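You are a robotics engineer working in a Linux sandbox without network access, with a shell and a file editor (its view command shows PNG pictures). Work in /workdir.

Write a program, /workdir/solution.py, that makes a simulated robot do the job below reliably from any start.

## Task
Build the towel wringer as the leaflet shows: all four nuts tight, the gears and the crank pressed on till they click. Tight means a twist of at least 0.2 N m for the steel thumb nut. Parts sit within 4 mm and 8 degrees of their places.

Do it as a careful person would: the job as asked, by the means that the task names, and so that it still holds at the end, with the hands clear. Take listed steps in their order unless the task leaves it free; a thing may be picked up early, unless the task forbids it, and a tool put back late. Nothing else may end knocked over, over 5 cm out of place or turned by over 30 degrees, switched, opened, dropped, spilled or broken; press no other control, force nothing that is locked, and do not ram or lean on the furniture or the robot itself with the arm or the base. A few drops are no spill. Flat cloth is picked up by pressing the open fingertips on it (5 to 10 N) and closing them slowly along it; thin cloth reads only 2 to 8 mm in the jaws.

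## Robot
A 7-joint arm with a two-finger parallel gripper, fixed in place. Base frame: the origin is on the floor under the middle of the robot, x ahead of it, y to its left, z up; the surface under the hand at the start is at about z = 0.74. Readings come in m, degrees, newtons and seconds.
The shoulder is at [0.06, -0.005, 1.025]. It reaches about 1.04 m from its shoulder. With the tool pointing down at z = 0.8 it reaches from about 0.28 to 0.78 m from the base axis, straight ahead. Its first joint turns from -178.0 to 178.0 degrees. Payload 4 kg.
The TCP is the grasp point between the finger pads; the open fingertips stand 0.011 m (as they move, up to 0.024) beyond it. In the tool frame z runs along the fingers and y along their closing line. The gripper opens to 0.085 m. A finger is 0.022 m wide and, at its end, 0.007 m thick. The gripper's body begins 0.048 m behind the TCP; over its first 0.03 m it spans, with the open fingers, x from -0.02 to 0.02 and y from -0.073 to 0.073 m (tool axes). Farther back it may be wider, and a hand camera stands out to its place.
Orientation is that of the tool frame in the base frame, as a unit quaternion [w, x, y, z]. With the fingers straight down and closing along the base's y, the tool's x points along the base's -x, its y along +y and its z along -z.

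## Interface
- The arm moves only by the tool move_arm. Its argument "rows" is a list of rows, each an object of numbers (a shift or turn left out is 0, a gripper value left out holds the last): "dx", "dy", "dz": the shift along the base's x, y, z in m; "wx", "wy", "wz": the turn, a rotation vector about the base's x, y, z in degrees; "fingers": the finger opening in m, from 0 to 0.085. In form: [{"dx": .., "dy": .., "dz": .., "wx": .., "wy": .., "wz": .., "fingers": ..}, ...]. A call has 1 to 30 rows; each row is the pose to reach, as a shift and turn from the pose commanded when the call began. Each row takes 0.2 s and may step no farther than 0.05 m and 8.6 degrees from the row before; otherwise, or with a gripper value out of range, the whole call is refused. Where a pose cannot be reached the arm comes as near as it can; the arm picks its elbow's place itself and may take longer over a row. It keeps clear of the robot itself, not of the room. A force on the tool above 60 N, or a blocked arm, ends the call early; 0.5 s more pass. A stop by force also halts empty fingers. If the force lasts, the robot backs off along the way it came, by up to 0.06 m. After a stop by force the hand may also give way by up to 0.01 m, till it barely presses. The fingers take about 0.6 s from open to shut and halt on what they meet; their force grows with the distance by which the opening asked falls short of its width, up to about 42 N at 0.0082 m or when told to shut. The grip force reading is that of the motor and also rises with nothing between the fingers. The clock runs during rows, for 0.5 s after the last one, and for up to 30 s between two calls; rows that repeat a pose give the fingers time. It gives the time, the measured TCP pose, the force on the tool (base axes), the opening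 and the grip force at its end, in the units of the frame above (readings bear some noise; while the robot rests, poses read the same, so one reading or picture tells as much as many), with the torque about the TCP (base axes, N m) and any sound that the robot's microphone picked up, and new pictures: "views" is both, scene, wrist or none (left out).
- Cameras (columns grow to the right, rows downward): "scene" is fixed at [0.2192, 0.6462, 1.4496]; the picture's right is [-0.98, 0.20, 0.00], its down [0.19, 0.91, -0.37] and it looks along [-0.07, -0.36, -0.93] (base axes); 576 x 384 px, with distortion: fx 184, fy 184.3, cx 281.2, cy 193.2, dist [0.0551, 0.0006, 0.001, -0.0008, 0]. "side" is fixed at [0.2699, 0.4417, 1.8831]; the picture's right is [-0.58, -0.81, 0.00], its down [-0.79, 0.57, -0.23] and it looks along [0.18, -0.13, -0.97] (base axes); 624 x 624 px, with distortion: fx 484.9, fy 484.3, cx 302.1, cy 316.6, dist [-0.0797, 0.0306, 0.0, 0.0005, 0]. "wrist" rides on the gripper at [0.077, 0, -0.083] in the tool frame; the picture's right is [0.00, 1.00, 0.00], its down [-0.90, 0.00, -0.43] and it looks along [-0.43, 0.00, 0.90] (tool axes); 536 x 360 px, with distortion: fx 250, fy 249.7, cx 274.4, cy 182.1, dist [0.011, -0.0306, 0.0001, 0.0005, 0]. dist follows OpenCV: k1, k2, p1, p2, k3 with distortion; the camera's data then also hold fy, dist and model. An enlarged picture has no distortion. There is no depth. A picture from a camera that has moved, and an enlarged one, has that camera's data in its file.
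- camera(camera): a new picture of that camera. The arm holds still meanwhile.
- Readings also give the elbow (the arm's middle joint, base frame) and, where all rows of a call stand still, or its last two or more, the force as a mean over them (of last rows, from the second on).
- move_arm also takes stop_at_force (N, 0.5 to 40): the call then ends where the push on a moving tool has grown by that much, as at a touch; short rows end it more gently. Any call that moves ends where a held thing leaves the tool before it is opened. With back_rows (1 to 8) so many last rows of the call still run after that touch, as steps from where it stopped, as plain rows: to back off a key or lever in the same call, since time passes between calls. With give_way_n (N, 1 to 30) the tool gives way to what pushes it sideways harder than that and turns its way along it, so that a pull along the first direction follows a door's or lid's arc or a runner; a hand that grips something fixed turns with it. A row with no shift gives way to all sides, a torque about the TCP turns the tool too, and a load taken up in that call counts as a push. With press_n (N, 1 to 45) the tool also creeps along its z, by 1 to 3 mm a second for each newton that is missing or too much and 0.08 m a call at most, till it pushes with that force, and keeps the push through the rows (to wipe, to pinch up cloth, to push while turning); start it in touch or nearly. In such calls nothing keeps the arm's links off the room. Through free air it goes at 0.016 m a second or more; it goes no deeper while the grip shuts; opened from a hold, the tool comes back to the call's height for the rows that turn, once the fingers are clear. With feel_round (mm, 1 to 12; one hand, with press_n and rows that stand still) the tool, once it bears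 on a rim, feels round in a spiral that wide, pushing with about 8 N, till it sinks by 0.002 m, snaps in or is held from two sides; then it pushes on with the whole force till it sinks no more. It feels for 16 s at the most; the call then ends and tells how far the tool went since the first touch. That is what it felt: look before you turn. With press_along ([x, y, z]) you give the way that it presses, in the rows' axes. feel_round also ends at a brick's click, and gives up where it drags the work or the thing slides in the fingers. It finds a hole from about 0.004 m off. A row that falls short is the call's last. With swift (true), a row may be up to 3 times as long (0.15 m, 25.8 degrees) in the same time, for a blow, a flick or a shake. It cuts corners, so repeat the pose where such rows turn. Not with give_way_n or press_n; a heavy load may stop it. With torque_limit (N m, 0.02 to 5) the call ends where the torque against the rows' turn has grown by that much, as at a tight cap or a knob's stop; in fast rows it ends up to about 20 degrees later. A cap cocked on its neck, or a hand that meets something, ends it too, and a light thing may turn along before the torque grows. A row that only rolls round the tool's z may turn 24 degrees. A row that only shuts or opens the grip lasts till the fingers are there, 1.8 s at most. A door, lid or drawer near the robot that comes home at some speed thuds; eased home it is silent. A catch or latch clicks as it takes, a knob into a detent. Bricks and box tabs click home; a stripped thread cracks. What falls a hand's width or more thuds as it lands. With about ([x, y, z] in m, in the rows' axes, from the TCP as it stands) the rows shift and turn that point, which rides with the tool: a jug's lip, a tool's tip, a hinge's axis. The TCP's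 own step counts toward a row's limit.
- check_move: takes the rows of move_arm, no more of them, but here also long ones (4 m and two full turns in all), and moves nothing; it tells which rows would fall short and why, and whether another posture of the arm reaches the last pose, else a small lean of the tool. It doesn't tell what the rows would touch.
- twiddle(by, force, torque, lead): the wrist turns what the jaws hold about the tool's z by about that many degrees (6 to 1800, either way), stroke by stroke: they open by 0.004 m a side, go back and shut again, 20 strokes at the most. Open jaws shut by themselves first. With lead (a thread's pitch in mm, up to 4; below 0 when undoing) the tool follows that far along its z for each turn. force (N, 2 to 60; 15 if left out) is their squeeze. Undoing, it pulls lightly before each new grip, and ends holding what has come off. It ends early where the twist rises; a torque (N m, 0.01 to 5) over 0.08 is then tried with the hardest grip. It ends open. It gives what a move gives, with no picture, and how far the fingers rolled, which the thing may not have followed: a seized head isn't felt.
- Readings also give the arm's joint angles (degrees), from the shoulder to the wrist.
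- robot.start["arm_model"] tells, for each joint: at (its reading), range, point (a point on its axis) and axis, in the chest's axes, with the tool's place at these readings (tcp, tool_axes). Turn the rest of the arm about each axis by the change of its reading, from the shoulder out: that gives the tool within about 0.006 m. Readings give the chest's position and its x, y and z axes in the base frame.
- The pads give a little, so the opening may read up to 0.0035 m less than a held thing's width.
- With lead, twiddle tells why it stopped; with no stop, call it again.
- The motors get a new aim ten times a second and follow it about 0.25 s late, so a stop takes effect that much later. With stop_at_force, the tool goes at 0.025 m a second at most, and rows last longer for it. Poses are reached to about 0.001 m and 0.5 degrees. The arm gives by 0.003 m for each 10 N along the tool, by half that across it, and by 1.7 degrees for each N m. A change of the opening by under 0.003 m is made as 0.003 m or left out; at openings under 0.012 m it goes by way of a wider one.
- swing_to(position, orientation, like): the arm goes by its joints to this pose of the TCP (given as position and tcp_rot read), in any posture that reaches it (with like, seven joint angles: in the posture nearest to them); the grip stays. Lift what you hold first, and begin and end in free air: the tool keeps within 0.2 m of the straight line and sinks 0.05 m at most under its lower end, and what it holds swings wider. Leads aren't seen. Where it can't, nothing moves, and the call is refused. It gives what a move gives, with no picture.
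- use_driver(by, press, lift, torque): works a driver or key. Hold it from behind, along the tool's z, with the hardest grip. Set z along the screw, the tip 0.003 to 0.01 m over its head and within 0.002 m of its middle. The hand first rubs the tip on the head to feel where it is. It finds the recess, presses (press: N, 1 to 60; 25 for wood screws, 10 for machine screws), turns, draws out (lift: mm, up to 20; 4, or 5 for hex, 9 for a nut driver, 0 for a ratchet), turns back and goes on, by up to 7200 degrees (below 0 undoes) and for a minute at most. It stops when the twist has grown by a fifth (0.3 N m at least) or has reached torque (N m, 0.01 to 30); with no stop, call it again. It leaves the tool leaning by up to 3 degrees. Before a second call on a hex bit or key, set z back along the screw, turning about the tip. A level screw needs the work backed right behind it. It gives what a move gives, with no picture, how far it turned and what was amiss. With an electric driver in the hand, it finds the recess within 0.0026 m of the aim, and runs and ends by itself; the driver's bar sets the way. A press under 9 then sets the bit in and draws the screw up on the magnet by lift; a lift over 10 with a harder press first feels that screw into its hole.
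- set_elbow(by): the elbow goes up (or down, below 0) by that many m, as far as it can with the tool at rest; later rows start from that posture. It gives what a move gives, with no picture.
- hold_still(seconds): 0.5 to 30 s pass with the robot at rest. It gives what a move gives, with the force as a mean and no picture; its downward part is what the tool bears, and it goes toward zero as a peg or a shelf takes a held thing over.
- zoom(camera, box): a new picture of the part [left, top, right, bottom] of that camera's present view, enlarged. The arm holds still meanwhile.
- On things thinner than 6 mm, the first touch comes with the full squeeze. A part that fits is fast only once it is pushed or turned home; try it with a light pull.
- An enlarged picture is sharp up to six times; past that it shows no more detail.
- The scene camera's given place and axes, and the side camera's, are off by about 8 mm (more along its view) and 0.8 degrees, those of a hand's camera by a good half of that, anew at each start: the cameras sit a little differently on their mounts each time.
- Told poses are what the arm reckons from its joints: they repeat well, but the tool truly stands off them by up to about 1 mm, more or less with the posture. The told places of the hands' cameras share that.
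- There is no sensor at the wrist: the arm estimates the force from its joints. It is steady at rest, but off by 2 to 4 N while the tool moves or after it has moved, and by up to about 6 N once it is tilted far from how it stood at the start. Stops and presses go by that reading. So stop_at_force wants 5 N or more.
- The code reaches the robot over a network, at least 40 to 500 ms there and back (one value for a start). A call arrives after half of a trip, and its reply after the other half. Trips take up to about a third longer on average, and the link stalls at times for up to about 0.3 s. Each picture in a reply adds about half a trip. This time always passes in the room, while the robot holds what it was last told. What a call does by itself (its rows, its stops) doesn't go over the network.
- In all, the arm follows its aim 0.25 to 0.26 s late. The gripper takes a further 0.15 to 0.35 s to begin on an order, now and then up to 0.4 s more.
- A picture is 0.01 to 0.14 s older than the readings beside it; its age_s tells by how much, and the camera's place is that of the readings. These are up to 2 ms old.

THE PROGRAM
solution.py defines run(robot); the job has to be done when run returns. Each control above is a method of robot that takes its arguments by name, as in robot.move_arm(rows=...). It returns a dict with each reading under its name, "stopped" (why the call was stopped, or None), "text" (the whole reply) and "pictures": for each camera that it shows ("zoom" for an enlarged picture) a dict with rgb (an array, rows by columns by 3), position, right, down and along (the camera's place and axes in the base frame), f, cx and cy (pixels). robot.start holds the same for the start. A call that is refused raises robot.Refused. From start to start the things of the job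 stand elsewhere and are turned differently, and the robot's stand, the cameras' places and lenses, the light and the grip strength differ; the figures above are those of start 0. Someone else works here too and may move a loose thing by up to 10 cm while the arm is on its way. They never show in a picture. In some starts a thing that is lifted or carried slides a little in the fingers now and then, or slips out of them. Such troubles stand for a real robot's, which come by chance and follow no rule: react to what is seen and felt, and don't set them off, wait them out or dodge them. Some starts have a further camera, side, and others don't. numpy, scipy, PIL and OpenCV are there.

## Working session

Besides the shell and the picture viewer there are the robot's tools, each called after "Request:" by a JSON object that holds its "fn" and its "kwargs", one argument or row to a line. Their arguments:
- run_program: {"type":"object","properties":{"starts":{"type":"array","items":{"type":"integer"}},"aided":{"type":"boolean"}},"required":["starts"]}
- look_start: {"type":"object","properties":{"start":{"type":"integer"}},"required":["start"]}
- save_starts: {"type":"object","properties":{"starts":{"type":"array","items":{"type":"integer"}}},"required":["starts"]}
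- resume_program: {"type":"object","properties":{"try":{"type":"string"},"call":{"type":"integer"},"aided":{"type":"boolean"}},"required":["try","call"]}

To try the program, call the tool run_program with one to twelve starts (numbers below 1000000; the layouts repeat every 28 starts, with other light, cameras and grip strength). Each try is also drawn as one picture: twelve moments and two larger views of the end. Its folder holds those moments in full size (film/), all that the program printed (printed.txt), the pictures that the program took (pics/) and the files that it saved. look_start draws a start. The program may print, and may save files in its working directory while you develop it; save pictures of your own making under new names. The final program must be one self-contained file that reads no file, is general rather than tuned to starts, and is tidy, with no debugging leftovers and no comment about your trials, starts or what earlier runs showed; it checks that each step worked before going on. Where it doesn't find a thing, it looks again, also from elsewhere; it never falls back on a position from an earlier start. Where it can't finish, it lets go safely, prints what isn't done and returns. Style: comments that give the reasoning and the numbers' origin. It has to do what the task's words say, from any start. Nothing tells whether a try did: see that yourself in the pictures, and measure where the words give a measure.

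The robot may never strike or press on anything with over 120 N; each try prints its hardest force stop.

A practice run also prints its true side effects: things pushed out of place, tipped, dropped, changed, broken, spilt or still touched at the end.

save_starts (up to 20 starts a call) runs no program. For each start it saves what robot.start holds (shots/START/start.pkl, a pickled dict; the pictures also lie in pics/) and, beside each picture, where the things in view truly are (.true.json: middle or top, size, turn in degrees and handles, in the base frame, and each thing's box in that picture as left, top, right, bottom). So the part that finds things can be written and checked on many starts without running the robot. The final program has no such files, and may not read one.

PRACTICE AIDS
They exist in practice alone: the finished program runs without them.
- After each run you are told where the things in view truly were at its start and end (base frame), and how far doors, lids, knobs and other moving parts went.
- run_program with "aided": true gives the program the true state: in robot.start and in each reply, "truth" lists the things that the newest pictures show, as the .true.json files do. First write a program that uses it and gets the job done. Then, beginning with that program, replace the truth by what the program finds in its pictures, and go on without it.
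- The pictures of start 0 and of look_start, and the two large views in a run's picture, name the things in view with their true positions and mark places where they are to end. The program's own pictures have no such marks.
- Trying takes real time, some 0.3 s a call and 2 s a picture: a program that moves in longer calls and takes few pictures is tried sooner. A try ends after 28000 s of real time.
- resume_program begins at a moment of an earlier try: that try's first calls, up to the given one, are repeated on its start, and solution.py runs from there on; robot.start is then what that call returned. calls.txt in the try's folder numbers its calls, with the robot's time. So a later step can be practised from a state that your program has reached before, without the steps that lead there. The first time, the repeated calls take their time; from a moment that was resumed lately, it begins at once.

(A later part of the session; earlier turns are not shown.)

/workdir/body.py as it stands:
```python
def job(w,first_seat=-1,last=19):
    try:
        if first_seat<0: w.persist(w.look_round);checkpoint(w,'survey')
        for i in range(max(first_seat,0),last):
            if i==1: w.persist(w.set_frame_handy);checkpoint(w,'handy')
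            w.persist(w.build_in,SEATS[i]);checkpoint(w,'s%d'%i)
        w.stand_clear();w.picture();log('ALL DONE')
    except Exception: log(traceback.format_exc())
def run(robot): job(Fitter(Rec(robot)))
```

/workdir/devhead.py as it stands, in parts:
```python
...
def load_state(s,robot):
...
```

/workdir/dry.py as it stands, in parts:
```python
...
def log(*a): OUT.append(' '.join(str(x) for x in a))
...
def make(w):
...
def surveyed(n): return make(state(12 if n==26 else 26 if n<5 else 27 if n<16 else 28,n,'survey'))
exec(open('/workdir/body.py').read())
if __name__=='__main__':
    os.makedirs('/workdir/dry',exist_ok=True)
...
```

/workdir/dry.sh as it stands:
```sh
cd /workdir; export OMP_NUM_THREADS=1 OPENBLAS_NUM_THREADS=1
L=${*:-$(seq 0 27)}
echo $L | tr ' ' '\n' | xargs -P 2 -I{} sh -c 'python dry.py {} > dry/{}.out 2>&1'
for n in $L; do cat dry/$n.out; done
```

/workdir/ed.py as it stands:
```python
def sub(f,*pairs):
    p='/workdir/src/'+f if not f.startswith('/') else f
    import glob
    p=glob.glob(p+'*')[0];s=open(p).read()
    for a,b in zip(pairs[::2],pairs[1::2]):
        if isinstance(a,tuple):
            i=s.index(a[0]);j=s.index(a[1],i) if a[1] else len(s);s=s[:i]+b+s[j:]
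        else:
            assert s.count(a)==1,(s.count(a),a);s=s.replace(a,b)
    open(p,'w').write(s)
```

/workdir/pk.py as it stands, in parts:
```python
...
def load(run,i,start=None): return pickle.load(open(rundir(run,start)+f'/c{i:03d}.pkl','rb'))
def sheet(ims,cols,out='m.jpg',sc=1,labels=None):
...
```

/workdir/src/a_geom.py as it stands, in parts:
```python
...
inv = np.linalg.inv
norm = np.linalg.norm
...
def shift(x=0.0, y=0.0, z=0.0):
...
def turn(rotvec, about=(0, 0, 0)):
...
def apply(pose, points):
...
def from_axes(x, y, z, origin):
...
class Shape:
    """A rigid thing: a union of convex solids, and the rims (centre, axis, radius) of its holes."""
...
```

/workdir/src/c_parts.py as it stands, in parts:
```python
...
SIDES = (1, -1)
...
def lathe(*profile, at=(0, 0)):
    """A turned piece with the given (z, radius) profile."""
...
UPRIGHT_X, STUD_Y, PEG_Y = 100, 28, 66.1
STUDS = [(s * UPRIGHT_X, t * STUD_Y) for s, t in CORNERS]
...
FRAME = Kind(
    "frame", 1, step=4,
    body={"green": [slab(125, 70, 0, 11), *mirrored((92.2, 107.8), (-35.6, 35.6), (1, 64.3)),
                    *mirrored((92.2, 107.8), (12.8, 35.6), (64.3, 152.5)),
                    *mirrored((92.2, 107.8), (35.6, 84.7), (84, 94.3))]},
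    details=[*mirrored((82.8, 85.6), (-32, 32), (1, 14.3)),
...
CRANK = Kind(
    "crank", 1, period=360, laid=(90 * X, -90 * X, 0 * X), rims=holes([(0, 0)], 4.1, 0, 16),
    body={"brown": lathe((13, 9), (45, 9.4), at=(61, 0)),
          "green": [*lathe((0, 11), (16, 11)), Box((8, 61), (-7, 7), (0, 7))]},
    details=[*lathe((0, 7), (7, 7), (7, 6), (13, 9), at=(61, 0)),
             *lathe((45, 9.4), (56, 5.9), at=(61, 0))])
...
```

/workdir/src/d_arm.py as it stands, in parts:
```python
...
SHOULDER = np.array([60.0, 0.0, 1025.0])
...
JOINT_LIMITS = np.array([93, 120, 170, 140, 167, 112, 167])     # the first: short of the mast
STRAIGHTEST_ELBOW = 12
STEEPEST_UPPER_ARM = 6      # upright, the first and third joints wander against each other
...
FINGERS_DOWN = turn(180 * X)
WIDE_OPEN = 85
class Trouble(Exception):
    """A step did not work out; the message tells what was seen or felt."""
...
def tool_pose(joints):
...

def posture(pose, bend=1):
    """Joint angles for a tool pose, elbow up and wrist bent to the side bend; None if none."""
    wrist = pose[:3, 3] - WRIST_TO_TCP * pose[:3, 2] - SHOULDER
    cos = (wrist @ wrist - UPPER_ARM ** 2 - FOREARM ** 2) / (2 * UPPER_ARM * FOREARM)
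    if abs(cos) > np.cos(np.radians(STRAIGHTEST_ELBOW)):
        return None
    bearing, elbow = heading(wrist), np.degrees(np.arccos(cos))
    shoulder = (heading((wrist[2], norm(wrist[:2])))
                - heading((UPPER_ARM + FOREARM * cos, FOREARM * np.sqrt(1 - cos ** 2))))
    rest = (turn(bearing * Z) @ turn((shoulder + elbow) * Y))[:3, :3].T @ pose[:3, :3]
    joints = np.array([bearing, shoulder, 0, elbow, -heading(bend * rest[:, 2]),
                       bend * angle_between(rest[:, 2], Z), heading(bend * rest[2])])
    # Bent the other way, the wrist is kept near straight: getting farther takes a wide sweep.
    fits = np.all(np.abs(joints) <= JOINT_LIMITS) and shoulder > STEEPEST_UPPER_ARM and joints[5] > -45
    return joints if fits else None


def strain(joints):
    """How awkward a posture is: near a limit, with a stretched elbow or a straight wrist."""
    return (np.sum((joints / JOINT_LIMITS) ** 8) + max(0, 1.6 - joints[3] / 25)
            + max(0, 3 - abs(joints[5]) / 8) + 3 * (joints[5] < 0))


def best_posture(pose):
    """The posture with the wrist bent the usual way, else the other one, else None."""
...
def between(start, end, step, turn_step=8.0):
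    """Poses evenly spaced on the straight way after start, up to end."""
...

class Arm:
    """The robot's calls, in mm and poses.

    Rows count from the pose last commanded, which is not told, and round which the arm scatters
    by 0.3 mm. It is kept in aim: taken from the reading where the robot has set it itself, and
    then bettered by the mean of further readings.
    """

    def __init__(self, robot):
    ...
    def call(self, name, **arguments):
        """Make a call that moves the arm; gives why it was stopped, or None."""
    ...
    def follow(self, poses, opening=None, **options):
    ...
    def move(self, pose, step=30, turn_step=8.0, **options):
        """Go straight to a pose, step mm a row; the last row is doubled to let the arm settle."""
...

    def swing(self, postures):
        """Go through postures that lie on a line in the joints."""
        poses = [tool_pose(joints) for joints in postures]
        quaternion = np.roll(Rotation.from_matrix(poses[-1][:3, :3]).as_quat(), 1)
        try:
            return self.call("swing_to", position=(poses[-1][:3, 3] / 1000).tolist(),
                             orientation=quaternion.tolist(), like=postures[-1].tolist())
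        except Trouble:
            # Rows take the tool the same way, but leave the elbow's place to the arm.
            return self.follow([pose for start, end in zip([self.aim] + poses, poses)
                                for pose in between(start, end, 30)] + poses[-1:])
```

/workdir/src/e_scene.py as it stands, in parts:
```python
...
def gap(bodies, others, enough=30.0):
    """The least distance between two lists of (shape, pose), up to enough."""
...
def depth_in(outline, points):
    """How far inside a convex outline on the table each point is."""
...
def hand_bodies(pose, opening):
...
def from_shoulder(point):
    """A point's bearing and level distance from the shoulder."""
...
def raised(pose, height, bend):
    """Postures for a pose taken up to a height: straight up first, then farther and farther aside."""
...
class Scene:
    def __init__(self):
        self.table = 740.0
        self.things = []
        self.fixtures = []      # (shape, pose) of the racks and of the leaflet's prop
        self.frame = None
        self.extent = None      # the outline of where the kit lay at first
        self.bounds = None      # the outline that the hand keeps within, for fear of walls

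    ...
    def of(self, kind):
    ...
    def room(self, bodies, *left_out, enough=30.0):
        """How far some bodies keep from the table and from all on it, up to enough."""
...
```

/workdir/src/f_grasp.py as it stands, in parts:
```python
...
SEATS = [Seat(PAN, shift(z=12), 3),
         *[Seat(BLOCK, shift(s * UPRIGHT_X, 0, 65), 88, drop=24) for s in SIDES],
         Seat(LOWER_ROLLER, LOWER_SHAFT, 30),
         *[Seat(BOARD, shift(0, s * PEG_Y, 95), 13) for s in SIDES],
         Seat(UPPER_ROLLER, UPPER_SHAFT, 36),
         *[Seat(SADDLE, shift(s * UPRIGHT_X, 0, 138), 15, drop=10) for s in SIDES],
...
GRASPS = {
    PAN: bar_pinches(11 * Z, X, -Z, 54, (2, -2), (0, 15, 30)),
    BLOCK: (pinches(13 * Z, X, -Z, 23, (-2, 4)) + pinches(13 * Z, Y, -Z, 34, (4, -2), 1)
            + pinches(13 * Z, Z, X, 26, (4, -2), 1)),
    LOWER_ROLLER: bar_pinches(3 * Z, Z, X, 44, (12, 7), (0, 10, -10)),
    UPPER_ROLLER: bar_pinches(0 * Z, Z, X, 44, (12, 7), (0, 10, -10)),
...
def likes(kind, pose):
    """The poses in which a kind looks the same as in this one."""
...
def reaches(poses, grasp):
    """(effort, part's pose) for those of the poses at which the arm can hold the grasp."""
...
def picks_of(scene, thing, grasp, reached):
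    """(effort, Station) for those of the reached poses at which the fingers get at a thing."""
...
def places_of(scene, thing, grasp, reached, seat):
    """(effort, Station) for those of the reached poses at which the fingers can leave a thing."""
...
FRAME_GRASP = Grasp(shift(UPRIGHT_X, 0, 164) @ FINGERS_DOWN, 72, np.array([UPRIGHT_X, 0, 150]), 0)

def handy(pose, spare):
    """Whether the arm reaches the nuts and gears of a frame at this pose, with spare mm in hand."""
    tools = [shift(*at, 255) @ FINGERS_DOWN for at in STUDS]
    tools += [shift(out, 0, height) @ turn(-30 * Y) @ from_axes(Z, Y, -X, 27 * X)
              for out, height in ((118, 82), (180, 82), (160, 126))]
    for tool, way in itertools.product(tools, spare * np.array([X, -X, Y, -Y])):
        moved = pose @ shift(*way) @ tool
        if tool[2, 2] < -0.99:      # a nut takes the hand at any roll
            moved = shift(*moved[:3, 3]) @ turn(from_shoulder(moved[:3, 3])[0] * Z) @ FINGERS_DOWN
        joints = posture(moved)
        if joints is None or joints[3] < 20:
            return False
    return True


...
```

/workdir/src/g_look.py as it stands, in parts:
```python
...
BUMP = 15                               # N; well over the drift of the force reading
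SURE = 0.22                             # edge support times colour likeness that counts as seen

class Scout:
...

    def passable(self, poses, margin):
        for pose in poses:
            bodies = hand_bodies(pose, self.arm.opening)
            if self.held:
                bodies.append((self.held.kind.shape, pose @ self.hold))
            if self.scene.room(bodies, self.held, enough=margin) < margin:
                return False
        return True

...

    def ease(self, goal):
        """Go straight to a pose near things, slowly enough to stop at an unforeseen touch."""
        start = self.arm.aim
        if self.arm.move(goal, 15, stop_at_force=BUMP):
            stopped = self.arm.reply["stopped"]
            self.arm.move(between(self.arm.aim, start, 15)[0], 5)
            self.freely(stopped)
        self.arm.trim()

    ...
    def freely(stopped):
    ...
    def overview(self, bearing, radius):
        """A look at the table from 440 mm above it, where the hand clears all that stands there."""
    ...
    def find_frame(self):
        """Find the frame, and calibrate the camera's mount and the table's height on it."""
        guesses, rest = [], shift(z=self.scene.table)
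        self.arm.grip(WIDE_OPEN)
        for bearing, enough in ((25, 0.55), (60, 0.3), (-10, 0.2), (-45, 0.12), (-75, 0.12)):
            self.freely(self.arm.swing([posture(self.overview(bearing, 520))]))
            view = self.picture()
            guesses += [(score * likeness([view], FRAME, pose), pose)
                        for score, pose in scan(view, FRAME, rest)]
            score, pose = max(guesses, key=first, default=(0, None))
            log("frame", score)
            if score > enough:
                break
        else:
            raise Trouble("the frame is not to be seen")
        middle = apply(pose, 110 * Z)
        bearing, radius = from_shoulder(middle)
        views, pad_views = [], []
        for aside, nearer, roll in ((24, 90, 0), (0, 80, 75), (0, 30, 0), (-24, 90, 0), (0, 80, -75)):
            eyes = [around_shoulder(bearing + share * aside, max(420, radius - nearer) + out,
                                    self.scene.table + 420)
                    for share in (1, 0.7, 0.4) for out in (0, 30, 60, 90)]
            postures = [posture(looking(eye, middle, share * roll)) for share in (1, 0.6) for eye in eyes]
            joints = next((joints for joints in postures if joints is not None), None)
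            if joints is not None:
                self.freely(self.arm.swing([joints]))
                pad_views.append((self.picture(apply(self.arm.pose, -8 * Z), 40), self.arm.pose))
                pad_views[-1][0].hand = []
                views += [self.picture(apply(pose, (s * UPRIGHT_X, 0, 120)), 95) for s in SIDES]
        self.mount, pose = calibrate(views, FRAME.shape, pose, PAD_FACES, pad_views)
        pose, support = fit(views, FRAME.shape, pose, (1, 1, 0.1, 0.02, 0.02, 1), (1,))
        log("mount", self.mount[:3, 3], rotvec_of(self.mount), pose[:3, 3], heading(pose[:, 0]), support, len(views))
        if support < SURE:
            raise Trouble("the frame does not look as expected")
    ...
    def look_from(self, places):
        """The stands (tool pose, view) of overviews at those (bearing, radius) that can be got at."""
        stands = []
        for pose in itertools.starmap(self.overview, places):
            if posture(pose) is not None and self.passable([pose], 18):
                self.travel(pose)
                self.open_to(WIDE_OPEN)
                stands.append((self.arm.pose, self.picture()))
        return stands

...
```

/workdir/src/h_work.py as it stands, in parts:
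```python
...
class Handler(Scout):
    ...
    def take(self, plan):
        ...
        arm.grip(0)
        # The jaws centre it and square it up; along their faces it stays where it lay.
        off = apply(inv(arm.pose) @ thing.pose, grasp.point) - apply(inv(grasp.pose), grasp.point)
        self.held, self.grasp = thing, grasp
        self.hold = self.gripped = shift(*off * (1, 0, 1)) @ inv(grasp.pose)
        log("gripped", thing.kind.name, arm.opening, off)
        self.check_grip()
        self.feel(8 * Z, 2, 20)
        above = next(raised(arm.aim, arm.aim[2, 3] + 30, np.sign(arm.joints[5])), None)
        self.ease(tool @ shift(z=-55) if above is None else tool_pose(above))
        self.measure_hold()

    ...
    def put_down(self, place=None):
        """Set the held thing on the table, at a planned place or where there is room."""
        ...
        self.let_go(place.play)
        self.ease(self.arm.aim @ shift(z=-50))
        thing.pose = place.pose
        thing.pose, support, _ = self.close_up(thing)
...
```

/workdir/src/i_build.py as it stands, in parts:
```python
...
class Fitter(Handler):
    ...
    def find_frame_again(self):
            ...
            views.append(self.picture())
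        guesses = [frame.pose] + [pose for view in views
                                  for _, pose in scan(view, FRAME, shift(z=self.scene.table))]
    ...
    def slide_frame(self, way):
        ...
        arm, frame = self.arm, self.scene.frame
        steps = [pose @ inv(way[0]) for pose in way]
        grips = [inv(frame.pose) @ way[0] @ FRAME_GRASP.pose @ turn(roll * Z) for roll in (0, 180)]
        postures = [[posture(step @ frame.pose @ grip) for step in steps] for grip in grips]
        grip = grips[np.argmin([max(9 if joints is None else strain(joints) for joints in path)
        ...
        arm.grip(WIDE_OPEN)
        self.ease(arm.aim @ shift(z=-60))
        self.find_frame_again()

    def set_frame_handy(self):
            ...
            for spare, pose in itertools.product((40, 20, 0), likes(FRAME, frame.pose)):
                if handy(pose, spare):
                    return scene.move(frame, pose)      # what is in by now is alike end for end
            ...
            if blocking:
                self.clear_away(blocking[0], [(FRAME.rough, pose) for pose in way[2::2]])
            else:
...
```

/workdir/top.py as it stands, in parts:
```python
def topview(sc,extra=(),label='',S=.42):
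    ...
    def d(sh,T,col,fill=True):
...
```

```bash
cd /workdir && python - <<'E'
from ed import sub
sub('d_',('''    # Bent the other way, the wrist is kept''','def strain'),'''    return joints if allowed(joints) else None


''','''def posture(pose, bend=1):''','''def allowed(joints):
    # Bent the other way, the wrist is kept near straight: getting farther takes a wide sweep.
    return np.all(np.abs(joints) <= JOINT_LIMITS) and joints[1] > STEEPEST_UPPER_ARM and joints[5] > -45


def posture(pose, bend=1):''',
'''class Arm:''','''def sweep(start, end):
    """Postures 2.5 degrees apart on the line in the joints from start to end."""
    return np.linspace(start, end, 2 + int(np.abs(end - start).max() / 2.5))


class Arm:''',
('''    def swing(self, postures):''',None),'''    def swing(self, joints):
        """Go to a posture on a line in the joints."""
        poses = [tool_pose(step) for step in sweep(self.joints, joints)]
        # swing_to keeps to that line only where the tool neither strays nor dips much on it.
        stray = np.array([pose[:3, 3] for pose in poses])
        stray -= np.linspace(stray[0], stray[-1], len(stray))
        if norm(stray, axis=1).max() > 150 or stray[:, 2].min() < -35:
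            return self.swing((self.joints + joints) / 2) or self.swing(joints)
        quaternion = np.roll(Rotation.from_matrix(poses[-1][:3, :3]).as_quat(), 1)
        try:
            return self.call("swing_to", position=(poses[-1][:3, 3] / 1000).tolist(),
                             orientation=quaternion.tolist(), like=joints.tolist())
        except Trouble:
            # Rows take the tool the same way, but leave the elbow's place to the arm.
            return self.follow([pose for start, end in zip([self.aim] + poses[1:], poses[1:])
                                for pose in between(start, end, 30)] + poses[-1:])
''')
sub('e_','''        self.fixtures = []      # (shape, pose) of the racks and of the leaflet's prop''',
'''        # (shape, pose) of the robot's column, and later of the racks and of the leaflet's prop
        self.fixtures = [(Shape(lathe((-285, 120), (150, 120)), step=20), shift(*SHOULDER))]''')
sub('g_',('''    def passable(self''','''    def ease(self'''),'''    def clearance(self, pose, enough):
        """How far the hand and its load keep from all else at a pose, up to enough."""
        bodies = hand_bodies(pose, self.arm.opening)
        if self.held:
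            bodies.append((self.held.kind.shape, pose @ self.hold))
        return self.scene.room(bodies, self.held, enough=enough)

    def passable(self, poses, margin):
        return all(self.clearance(pose, margin) >= margin for pose in poses)

    def open_to(self, opening):
        if abs(opening - self.arm.opening) > 1.5:
            self.arm.grip(opening)

    def above(self, pose, joints, height, margin=BERTH):
        """A posture like joints at a height, with a free straight way to a pose; None if none."""
        tightest = self.clearance(pose, 2) - 1
        for option in raised(pose, height, np.sign(joints[5]) or 1):
            top = tool_pose(option)
            if self.passable([top], margin) and self.passable(between(top, pose, 12), tightest):
                return option
        return None

    def route(self, goal, joints):
        """Postures, from above the tool to above a pose, between which the arm can swing freely."""
        def free(*postures):
            return all(self.passable(map(tool_pose, sweep(*leg)), BERTH)
                       for leg in zip(postures, postures[1:]))

        ups, overs = [], []
        for height in self.scene.table + np.arange(70, 440, 30):
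            for options, end in ((ups, (self.arm.aim, self.arm.joints)), (overs, (goal, joints))):
                option = self.above(*end, height)
                options += [] if option is None else [option]
            if ups and overs and free(ups[-1], overs[-1]):
                return ups[-1], overs[-1]
        # No height will do by itself, so wider and wider detours are tried.
        dice = np.random.default_rng(0)
        for width in np.linspace(0.3, 1.5, 300) if ups and overs else ():
            up, over = dice.choice(ups), dice.choice(overs)
            via = (up + over) / 2 + width * dice.normal(size=7) * (10, 15, 0, 20, 30, 25, 40)
            if allowed(via) and via[3] > STRAIGHTEST_ELBOW and free(up, via, over):
                return up, via, over
        raise Trouble("there is no free way")

    def travel(self, goal):
        """Go up, over and down to a pose, no higher than the things on the way ask for."""
        arm, joints = self.arm, best_posture(goal)
        if joints is None:
            raise Trouble("a pose is out of reach")
        if np.abs(joints - arm.joints).max() < 30:
            if self.passable(between(arm.aim, goal, 12), 60):
                return self.freely(arm.move(goal))
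            if self.passable(between(arm.aim, goal, 12), 3):
                return self.ease(goal)
        up, *onward = self.route(goal, joints)
        log("route", len(onward), tool_pose(up)[2, 3] - self.scene.table)
        if norm((tool_pose(up) - arm.aim)[:3, 3]) > 2:
            self.freely(arm.move(tool_pose(up), 20))
        for joints in onward:
            self.freely(arm.swing(joints))
        if norm((goal - arm.aim)[:3, 3]) > 2:
            self.ease(goal)

''','''SURE = 0.22 ''','''BERTH = 18                              # mm that a fast move keeps from all things
SURE = 0.22 ''',
"self.arm.swing([posture(self.overview(bearing, 520))])","self.arm.swing(posture(self.overview(bearing, 520)))",
"self.arm.swing([joints])","self.arm.swing(joints)","self.passable([pose], 18)","self.passable([pose], BERTH)")
sub('h_','''        above = next(raised(arm.aim, arm.aim[2, 3] + 30, np.sign(arm.joints[5])), None)
''','''        above = self.above(arm.aim, arm.joints, arm.aim[2, 3] + 30, 1)
''','''        self.ease(self.arm.aim @ shift(z=-50))
''','''        self.ease(shift(z=40) @ self.arm.aim)
''')
sub('f_',('def handy(',None),'''def handy(scene, pose, spare):
    """Whether the nuts, gears and crank can be put on a frame at this pose, give or take spare mm."""
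    pushes = [shift(out, 0, height) @ turn(-30 * Y) @ from_axes(Z, Y, -X, 27 * X)
              for out, height in ((118, 82), (180, 82), (160, 126))]
    for way in spare * np.array([X, -X, Y, -Y]):
        moved = pose @ shift(*way)
        turns = (shift(*at) @ turn(from_shoulder(at)[0] * Z) @ FINGERS_DOWN
                 for at in apply(moved, [(*stud, 255) for stud in STUDS]))
        if any(joints is None or joints[3] < 20
               for joints in map(posture, itertools.chain(moved @ pushes, turns))):
            return False
    bodies = [(CRANK.rough, pose @ shift(out) @ SEATS[-1].pose) for out in (0, 45)]
    return scene.room(bodies + hand_bodies(pose @ pushes[1], 52), *scene.things) > 5 + spare / 8


def frame_grip(way):
    """The handier tool pose, in the frame's axes, for sliding it through some poses; or None."""
    options = []
    for roll in (0, 180):
        grip = FRAME_GRASP.pose @ turn(roll * Z)
        path = [posture(pose @ shift(z=up) @ grip) for pose in way for up in (0, 70)]
        if all(joints is not None for joints in path) and np.ptp(path, axis=0).max() < 180:
            options.append((max(map(strain, path)), grip))
    return min(options, key=first, default=(0, None))[1]


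def plan_slide(scene):
    """The least slide that makes the frame handy: its poses, and the loose things in its way.

    It is drawn lengthways by one end and then turned about its middle or its other end, which
    asks little torque of the fingers. The poses have the gripped end at +x.
    """
    frame, best = scene.frame, None
    riding = [thing for thing in scene.things if thing is frame or thing.built_in is not None]
    small = [thing for thing in scene.things if thing.kind.shape.radius < 70 and thing not in riding]
    options = [(abs(pull) / 50 + abs(angle) / 20 + 0.5 * (pivot == 0), start, pull, angle, pivot)
               for start in likes(FRAME, frame.pose) for pull in range(-100, 201, 10)
               for angle in range(-80, 81, 5) for pivot in (-UPRIGHT_X, 0)]
    for cost, start, pull, angle, pivot in sorted(options, key=first):
        if best and cost > best[0]:
            break
        end = start @ shift(pull) @ turn(angle * Z, pivot * X)
        if not any(handy(scene, pose, 10) for pose in likes(FRAME, end)):
            continue
        way = [start @ shift(share * pull) for share in np.arange(4) / 4]
        way += [start @ shift(pull) @ turn(share * angle * Z, pivot * X) for share in np.arange(9) / 8]
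        bodies = [(FRAME.rough, pose) for pose in way]
        if (depth_in(scene.extent, apply(end, np.outer(SIDES, UPRIGHT_X * X))).min() > -20
                and frame_grip(way) is not None
                and gap(bodies, scene.bodies(*riding, *small) + scene.fixtures) > 10):
            blocking = [thing for thing in small if gap(bodies, [(thing.kind.shape, thing.pose)]) < 14]
            if not best or cost + 2 * len(blocking) < best[0]:
                best = cost + 2 * len(blocking), way, blocking
    if not best:
        raise Trouble("there is no room to bring the frame within reach")
    return best[1:]
''')
sub('i_',('''        views = []
        for aside in (15, -15):''','''        guesses = [frame.pose]'''),'''        views = [view for _, view in self.look_from([(bearing + aside, radius) for aside in (14, -14)])]
''',('''        steps = [pose @ inv(way[0])''','''        self.open_to(WIDE_OPEN)'''),'''        steps = [pose @ inv(way[0]) for pose in way]
        grip = inv(frame.pose) @ way[0] @ frame_grip(way)
''','''        self.ease(arm.aim @ shift(z=-60))
        self.find_frame_again()''','''        self.ease(arm.aim @ shift(z=-70))
        self.find_frame_again()''',"if handy(pose, spare)","if handy(scene, pose, spare)",
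"for pose in way[2::2]])","for pose in way[::2]])")
E
sh dry.sh
```

```text
#### start 0 calls 537 pics 149 cpu 30 True
  after s17 stopover [ 496.78 -114.31  739.86]
  after s17 !! hand touches -6.7 swing ['fetch', 'take', 'take', 'travel', 'swing', 'swing']
#### start 1 calls 544 pics 152 cpu 31 True
  after s0 slide [-26.09   0.93   0.01] [ 0.01 -0.   15.  ] []
  after s17 stopover [ 548.37 -329.93  739.96]
#### start 2 calls 519 pics 145 cpu 40 False
  after s0 slide [-5.95 -6.38  0.  ] [ 0. -0.  5.] []
  after s14 stopover [504.96 323.28 740.26]
  after s17 TROUBLE the hand can't get a fitting grip on it
#### start 3 calls 584 pics 160 cpu 33 True
  after s0 slide [-56.45  92.98   0.04] [ -0.     0.01 -30.  ] []
  after s1 stopover [ 380.14 -409.77  740.41]
  after s14 stopover [ 288.51 -565.58  740.41]
  after s17 stopover [ 366.25 -371.51  740.41]
  after s17 !! short [-103.   61.  -15.  124.  -90.   62. -175.] ['build_in', 'fetch', 'take', 'take', 'travel', 'move']
  after s17 TROUBLE a move through free air ended early (short)
  after s17 !! short [-106.   62.  -20.  123.  -90.   58. -175.] ['build_in', 'fetch', 'take', 'take', 'travel', 'move']
  after s17 !! short [-110.   63.  -25.  122.  -90.   54. -175.] ['build_in', 'fetch', 'take', 'take', 'travel', 'move']
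  after s17 !! short [-113.   64.  -30.  121.  -90.   50. -175.] ['build_in', 'fetch', 'take', 'take', 'travel', 'move']
#### start 4 calls 538 pics 149 cpu 45 False
  after s0 slide [-79.29 -42.59  -0.01] [ 0.   -0.01 15.  ] []
  after s13 stopover [ 277.27 -537.77  740.1 ]
  after s14 stopover [ 277.27 -537.77  740.1 ]
  after s17 TROUBLE the hand can't get a fitting grip on it
#### start 5 calls 408 pics 120 cpu 23 False
  after s0 slide [  5.05 -19.35   0.  ] [-0.  0.  0.] []
  after s14 !! survey
  after s14 TROUBLE it is nowhere to be seen
#### start 6 calls 579 pics 160 cpu 32 True
  after s0 slide [-50.83 -48.13   0.  ] [ 0.01 -0.   65.  ] ['thumb nut']
  after s4 !! hand touches 0.2 rows ['persist', 'build_in', 'insert', 'let_go', 'grip', 'follow']
  after s14 stopover [407.88 252.75 739.91]
  after s17 stopover [539.59 101.94 739.91]
#### start 7 calls 544 pics 152 cpu 32 True
  after s0 slide [-12.98  -0.05  -0.  ] [-0.  0.  5.] []
  after s17 stopover [ 496.78 -114.31  740.03]
#### start 8 calls 518 pics 142 cpu 32 False
  after s17 stopover [ 467.43 -108.07  740.12]
  after s17 !! short [ -25.   50.   60.  143.  -76.  117. -175.] ['build_in', 'fetch', 'take', 'take', 'travel', 'move']
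  after s17 TROUBLE a move through free air ended early (short)
  after s17 !! short [ -17.   54.   76.  142.  -72.  117. -175.] ['build_in', 'fetch', 'take', 'take', 'travel', 'move']
  after s17 !! short [ -18.   54.   74.  141.  -72.  117. -175.] ['build_in', 'fetch', 'take', 'take', 'travel', 'move']
  after s17 !! short [ -19.   52.   76.  142.  -71.  117. -175.] ['build_in', 'fetch', 'take', 'take', 'travel', 'move']
  after s17 !! short [ -20.   48.   77.  141.  -68.  117. -175.] ['build_in', 'fetch', 'take', 'take', 'travel', 'move']
#### start 9 calls 532 pics 149 cpu 31 True
  after s17 stopover [515.82  64.06 740.62]
#### start 10 calls 550 pics 152 cpu 32 True
  after s0 slide [-40.     0.42  -0.  ] [  0.     0.01 -15.  ] []
  after s17 stopover [ 516.58 -152.77  740.42]
  after s17 !! joint jump [ -74.   51.  -19.  135.  -92.   61. -175.] [-107.   85.  -81.  136.  -95.   -5. -172.]
#### start 11 calls 574 pics 160 cpu 33 True
  after s0 slide [-20.     0.44   0.01] [ -0.01  -0.01 -20.  ] []
  after s7 stopover [ 531.02 -135.06  739.51]
  after s14 stopover [ 562.45 -223.71  739.51]
  after s17 stopover [ 458.9  -136.23  739.51]
#### start 12 calls 565 pics 156 cpu 30 True
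  after s0 slide [-25.67 -30.67   0.  ] [ 0.03 -0.01 75.  ] []
  after s14 stopover [450.1  243.76 738.75]
  after s17 stopover [539.59 101.94 738.75]
#### start 13 calls 584 pics 160 cpu 40 True
  after s0 slide [ 15.56 -92.59   0.01] [-0.    0.01 50.  ] ['thumb nut']
  after s14 stopover [597.98 114.35 738.79]
  after s17 stopover [608.96  38.39 738.79]
#### start 14 calls 546 pics 152 cpu 36 True
  after s0 slide [-12.61 -50.2    0.02] [  0.    -0.01 -30.  ] []
  after s17 stopover [ 408.12 -252.92  739.98]
#### start 15 calls 161 pics 63 cpu 51 False
  after s7 TROUBLE the hand can't get a fitting grip on it
#### start 16 calls 516 pics 145 cpu 41 False
  after s0 slide [-57.94  15.6    0.  ] [ 0. -0. -0.] []
  after s1 stopover [ 539.29 -101.88  739.8 ]
  after s17 TROUBLE the hand can't get a fitting grip on it
#### start 17 calls 539 pics 149 cpu 34 True
  after s17 stopover [ 408.12 -252.92  740.12]
#### start 18 calls 562 pics 156 cpu 37 True
  after s0 slide [-9.82 -1.91  0.  ] [ -0.01  -0.01 -40.  ] []
  after s1 stopover [ 452.82 -174.9   739.5 ]
  after s17 stopover [ 448.43 -163.73  739.5 ]
#### start 19 calls 510 pics 142 cpu 50 False
  after s7 stopover [ 535.04 -211.5   739.91]
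  after s16 !! hand touches -0.3 rows ['fetch', 'take', 'take', 'feel', 'move', 'follow']
  after s17 TROUBLE the hand can't get a fitting grip on it
#### start 20 calls 515 pics 145 cpu 43 False
  after s0 slide [  8.3  -20.55   0.  ] [0. 0. 5.] []
  after s7 stopover [347.74 277.86 740.11]
  after s17 TROUBLE the hand can't get a fitting grip on it
#### start 21 calls 536 pics 149 cpu 36 True
  after s17 stopover [502.47 126.88 740.15]
  after s17 !! hand touches -20.0 swing ['fetch', 'put_down', 'travel', 'swing', 'swing', 'swing']
#### start 22 calls 553 pics 153 cpu 35 True
  after s14 stopover [488.95 -30.   740.43]
  after s17 stopover [ 519.4  -244.27  740.43]
#### start 23 calls 548 pics 153 cpu 38 True
  after s1 stopover [439.67 201.87 740.03]
  after s17 stopover [ 432.39 -270.56  740.03]
#### start 24 calls 50 pics 18 cpu 15 False
  after s0 slide [-53.83  38.1   -0.01] [  0.  -0. -25.] []
  after s1 TROUBLE the hand can't get a fitting grip on it
#### start 25 calls 513 pics 142 cpu 37 False
  after s17 stopover [ 476.62 -173.99  739.96]
  after s17 !! joint jump [ -63.   45.    7.  139.  -88.   80. -175.] [ -32.   56.   54.  140.  -85.  117. -175.]
  after s17 !! short [ -32.   56.   54.  140.  -85.  117. -175.] ['build_in', 'fetch', 'take', 'take', 'travel', 'move']
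  after s17 TROUBLE a move through free air ended early (short)
  after s17 !! short [ -23.   62.   70.  140.  -82.  117. -175.] ['build_in', 'fetch', 'take', 'take', 'travel', 'move']
  after s17 !! short [ -19.   68.   83.  140.  -79.  117. -175.] ['build_in', 'fetch', 'take', 'take', 'travel', 'move']
  after s17 !! short [ -20.   61.   88.  138.  -72.  117. -175.] ['build_in', 'fetch', 'take', 'take', 'travel', 'move']
#### start 26 calls 551 pics 153 cpu 39 True
  after s14 stopover [ 477.22 -402.9   741.37]
  after s17 stopover [ 408.12 -252.92  741.37]
#### start 27 calls 538 pics 149 cpu 31 True
  after s17 stopover [ 389.63 -276.59  740.43]
```

```bash
cd /workdir && cat >> dry.py <<'E'
E
python - <<'E'
s=open('/workdir/dry.py').read()
s=s.replace("exec(open('/workdir/body.py').read())","def at(n,tag): return make(load_state(pickle.load(open('/workdir/dry/%d.pkl'%n,'rb'))[tag],None))\nexec(open('/workdir/body.py').read());exec(open('/workdir/top.py').read())")
s=s.replace("if __name__=='__main__':","if sys.argv[0].endswith('dry.py'):")
open('/workdir/dry.py','w').write(s)
E
cat > t.py <<'E'
exec(open('dry.py').read())
ims=[]
for n,k in((2,17),(4,17),(16,17),(19,17),(20,17),(15,7),(24,1)):
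    w=at(n,'s%d'%k);sc=w.scene;seat=SEATS[k+1];t=[t for t in sc.of(seat.kind) if t.built_in is None][0]
    R=[(g,reaches(likes(t.kind,t.pose),g)) for g in GRASPS[t.kind]];R=[r for r in R if r[1]]
    P=[g for g,r in R if next(picks_of(sc,t,g,r),None)]
    G=[g for g in GRASPS[t.kind] if next(places_of(sc,t,g,reaches(likes(t.kind,sc.frame.pose@seat.pose),g),seat),None)]
    print(n,t.kind.name,np.array(from_shoulder(t.centre)),'reach',len(R),'picks',len(P),{(g.width,*g.pose[:3,2].round(2).tolist()) for g in P},'places',len(G),{(g.width,*g.pose[:3,2].round(2).tolist()) for g in G if g.width==22})
    ims.append(topview(sc,[(t.kind.shape,t.pose)],n))
sheet(ims,3)
E
python t.py
```

```text
2 crank [ 10.18 586.38] reach 54 picks 10 {(18.5, 0.0, -0.87, 0.5), (18.5, 0.0, -0.97, 0.26), (18.5, 0.0, -1.0, -0.0)} places 24 {(22, 0.5, 0.0, -0.87), (22, 0.87, 0.0, -0.5), (22, 0.97, 0.0, -0.26), (22, 0.26, 0.0, -0.97), (22, 0.71, 0.0, -0.71)}
4 crank [-57.66 575.88] reach 30 picks 10 {(18.5, 0.0, -0.87, 0.5), (18.5, 0.0, -1.0, -0.0), (18.5, 0.0, -0.97, 0.26), (18.5, 0.0, -0.97, -0.26)} places 24 {(22, 0.5, 0.0, -0.87), (22, 0.87, 0.0, -0.5), (22, 0.97, 0.0, -0.26), (22, 0.26, 0.0, -0.97), (22, 0.71, 0.0, -0.71)}
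16 crank [-23.36 727.26] reach 30 picks 4 {(18.5, 0.0, -0.87, 0.5), (18.5, 0.0, -0.97, 0.26)} places 21 {(22, 0.5, 0.0, -0.87), (22, 0.87, 0.0, -0.5), (22, 0.97, 0.0, -0.26), (22, 0.26, 0.0, -0.97), (22, 0.71, 0.0, -0.71)}
19 crank [-44.29 516.61] reach 25 picks 8 {(18.5, 0.0, -0.87, 0.5), (18.5, 0.0, -0.97, 0.26), (18.5, 0.0, -1.0, -0.0)} places 24 {(22, 0.5, 0.0, -0.87), (22, 0.87, 0.0, -0.5), (22, 0.97, 0.0, -0.26), (22, 0.26, 0.0, -0.97), (22, 0.71, 0.0, -0.71)}
20 crank [ 13.76 681.3 ] reach 42 picks 10 {(18.5, 0.0, -0.87, 0.5), (18.5, 0.0, -0.97, 0.26), (18.5, 0.0, -1.0, -0.0)} places 18 {(22, 0.5, 0.0, -0.87), (22, 0.71, 0.0, -0.71), (22, 0.87, 0.0, -0.5), (22, 0.97, 0.0, -0.26)}
15 pressure saddle [ 60.52 402.94] reach 64 picks 0 set() places 24 set()
24 bearing block [  1.19 790.09] reach 36 picks 0 set() places 20 set()
```

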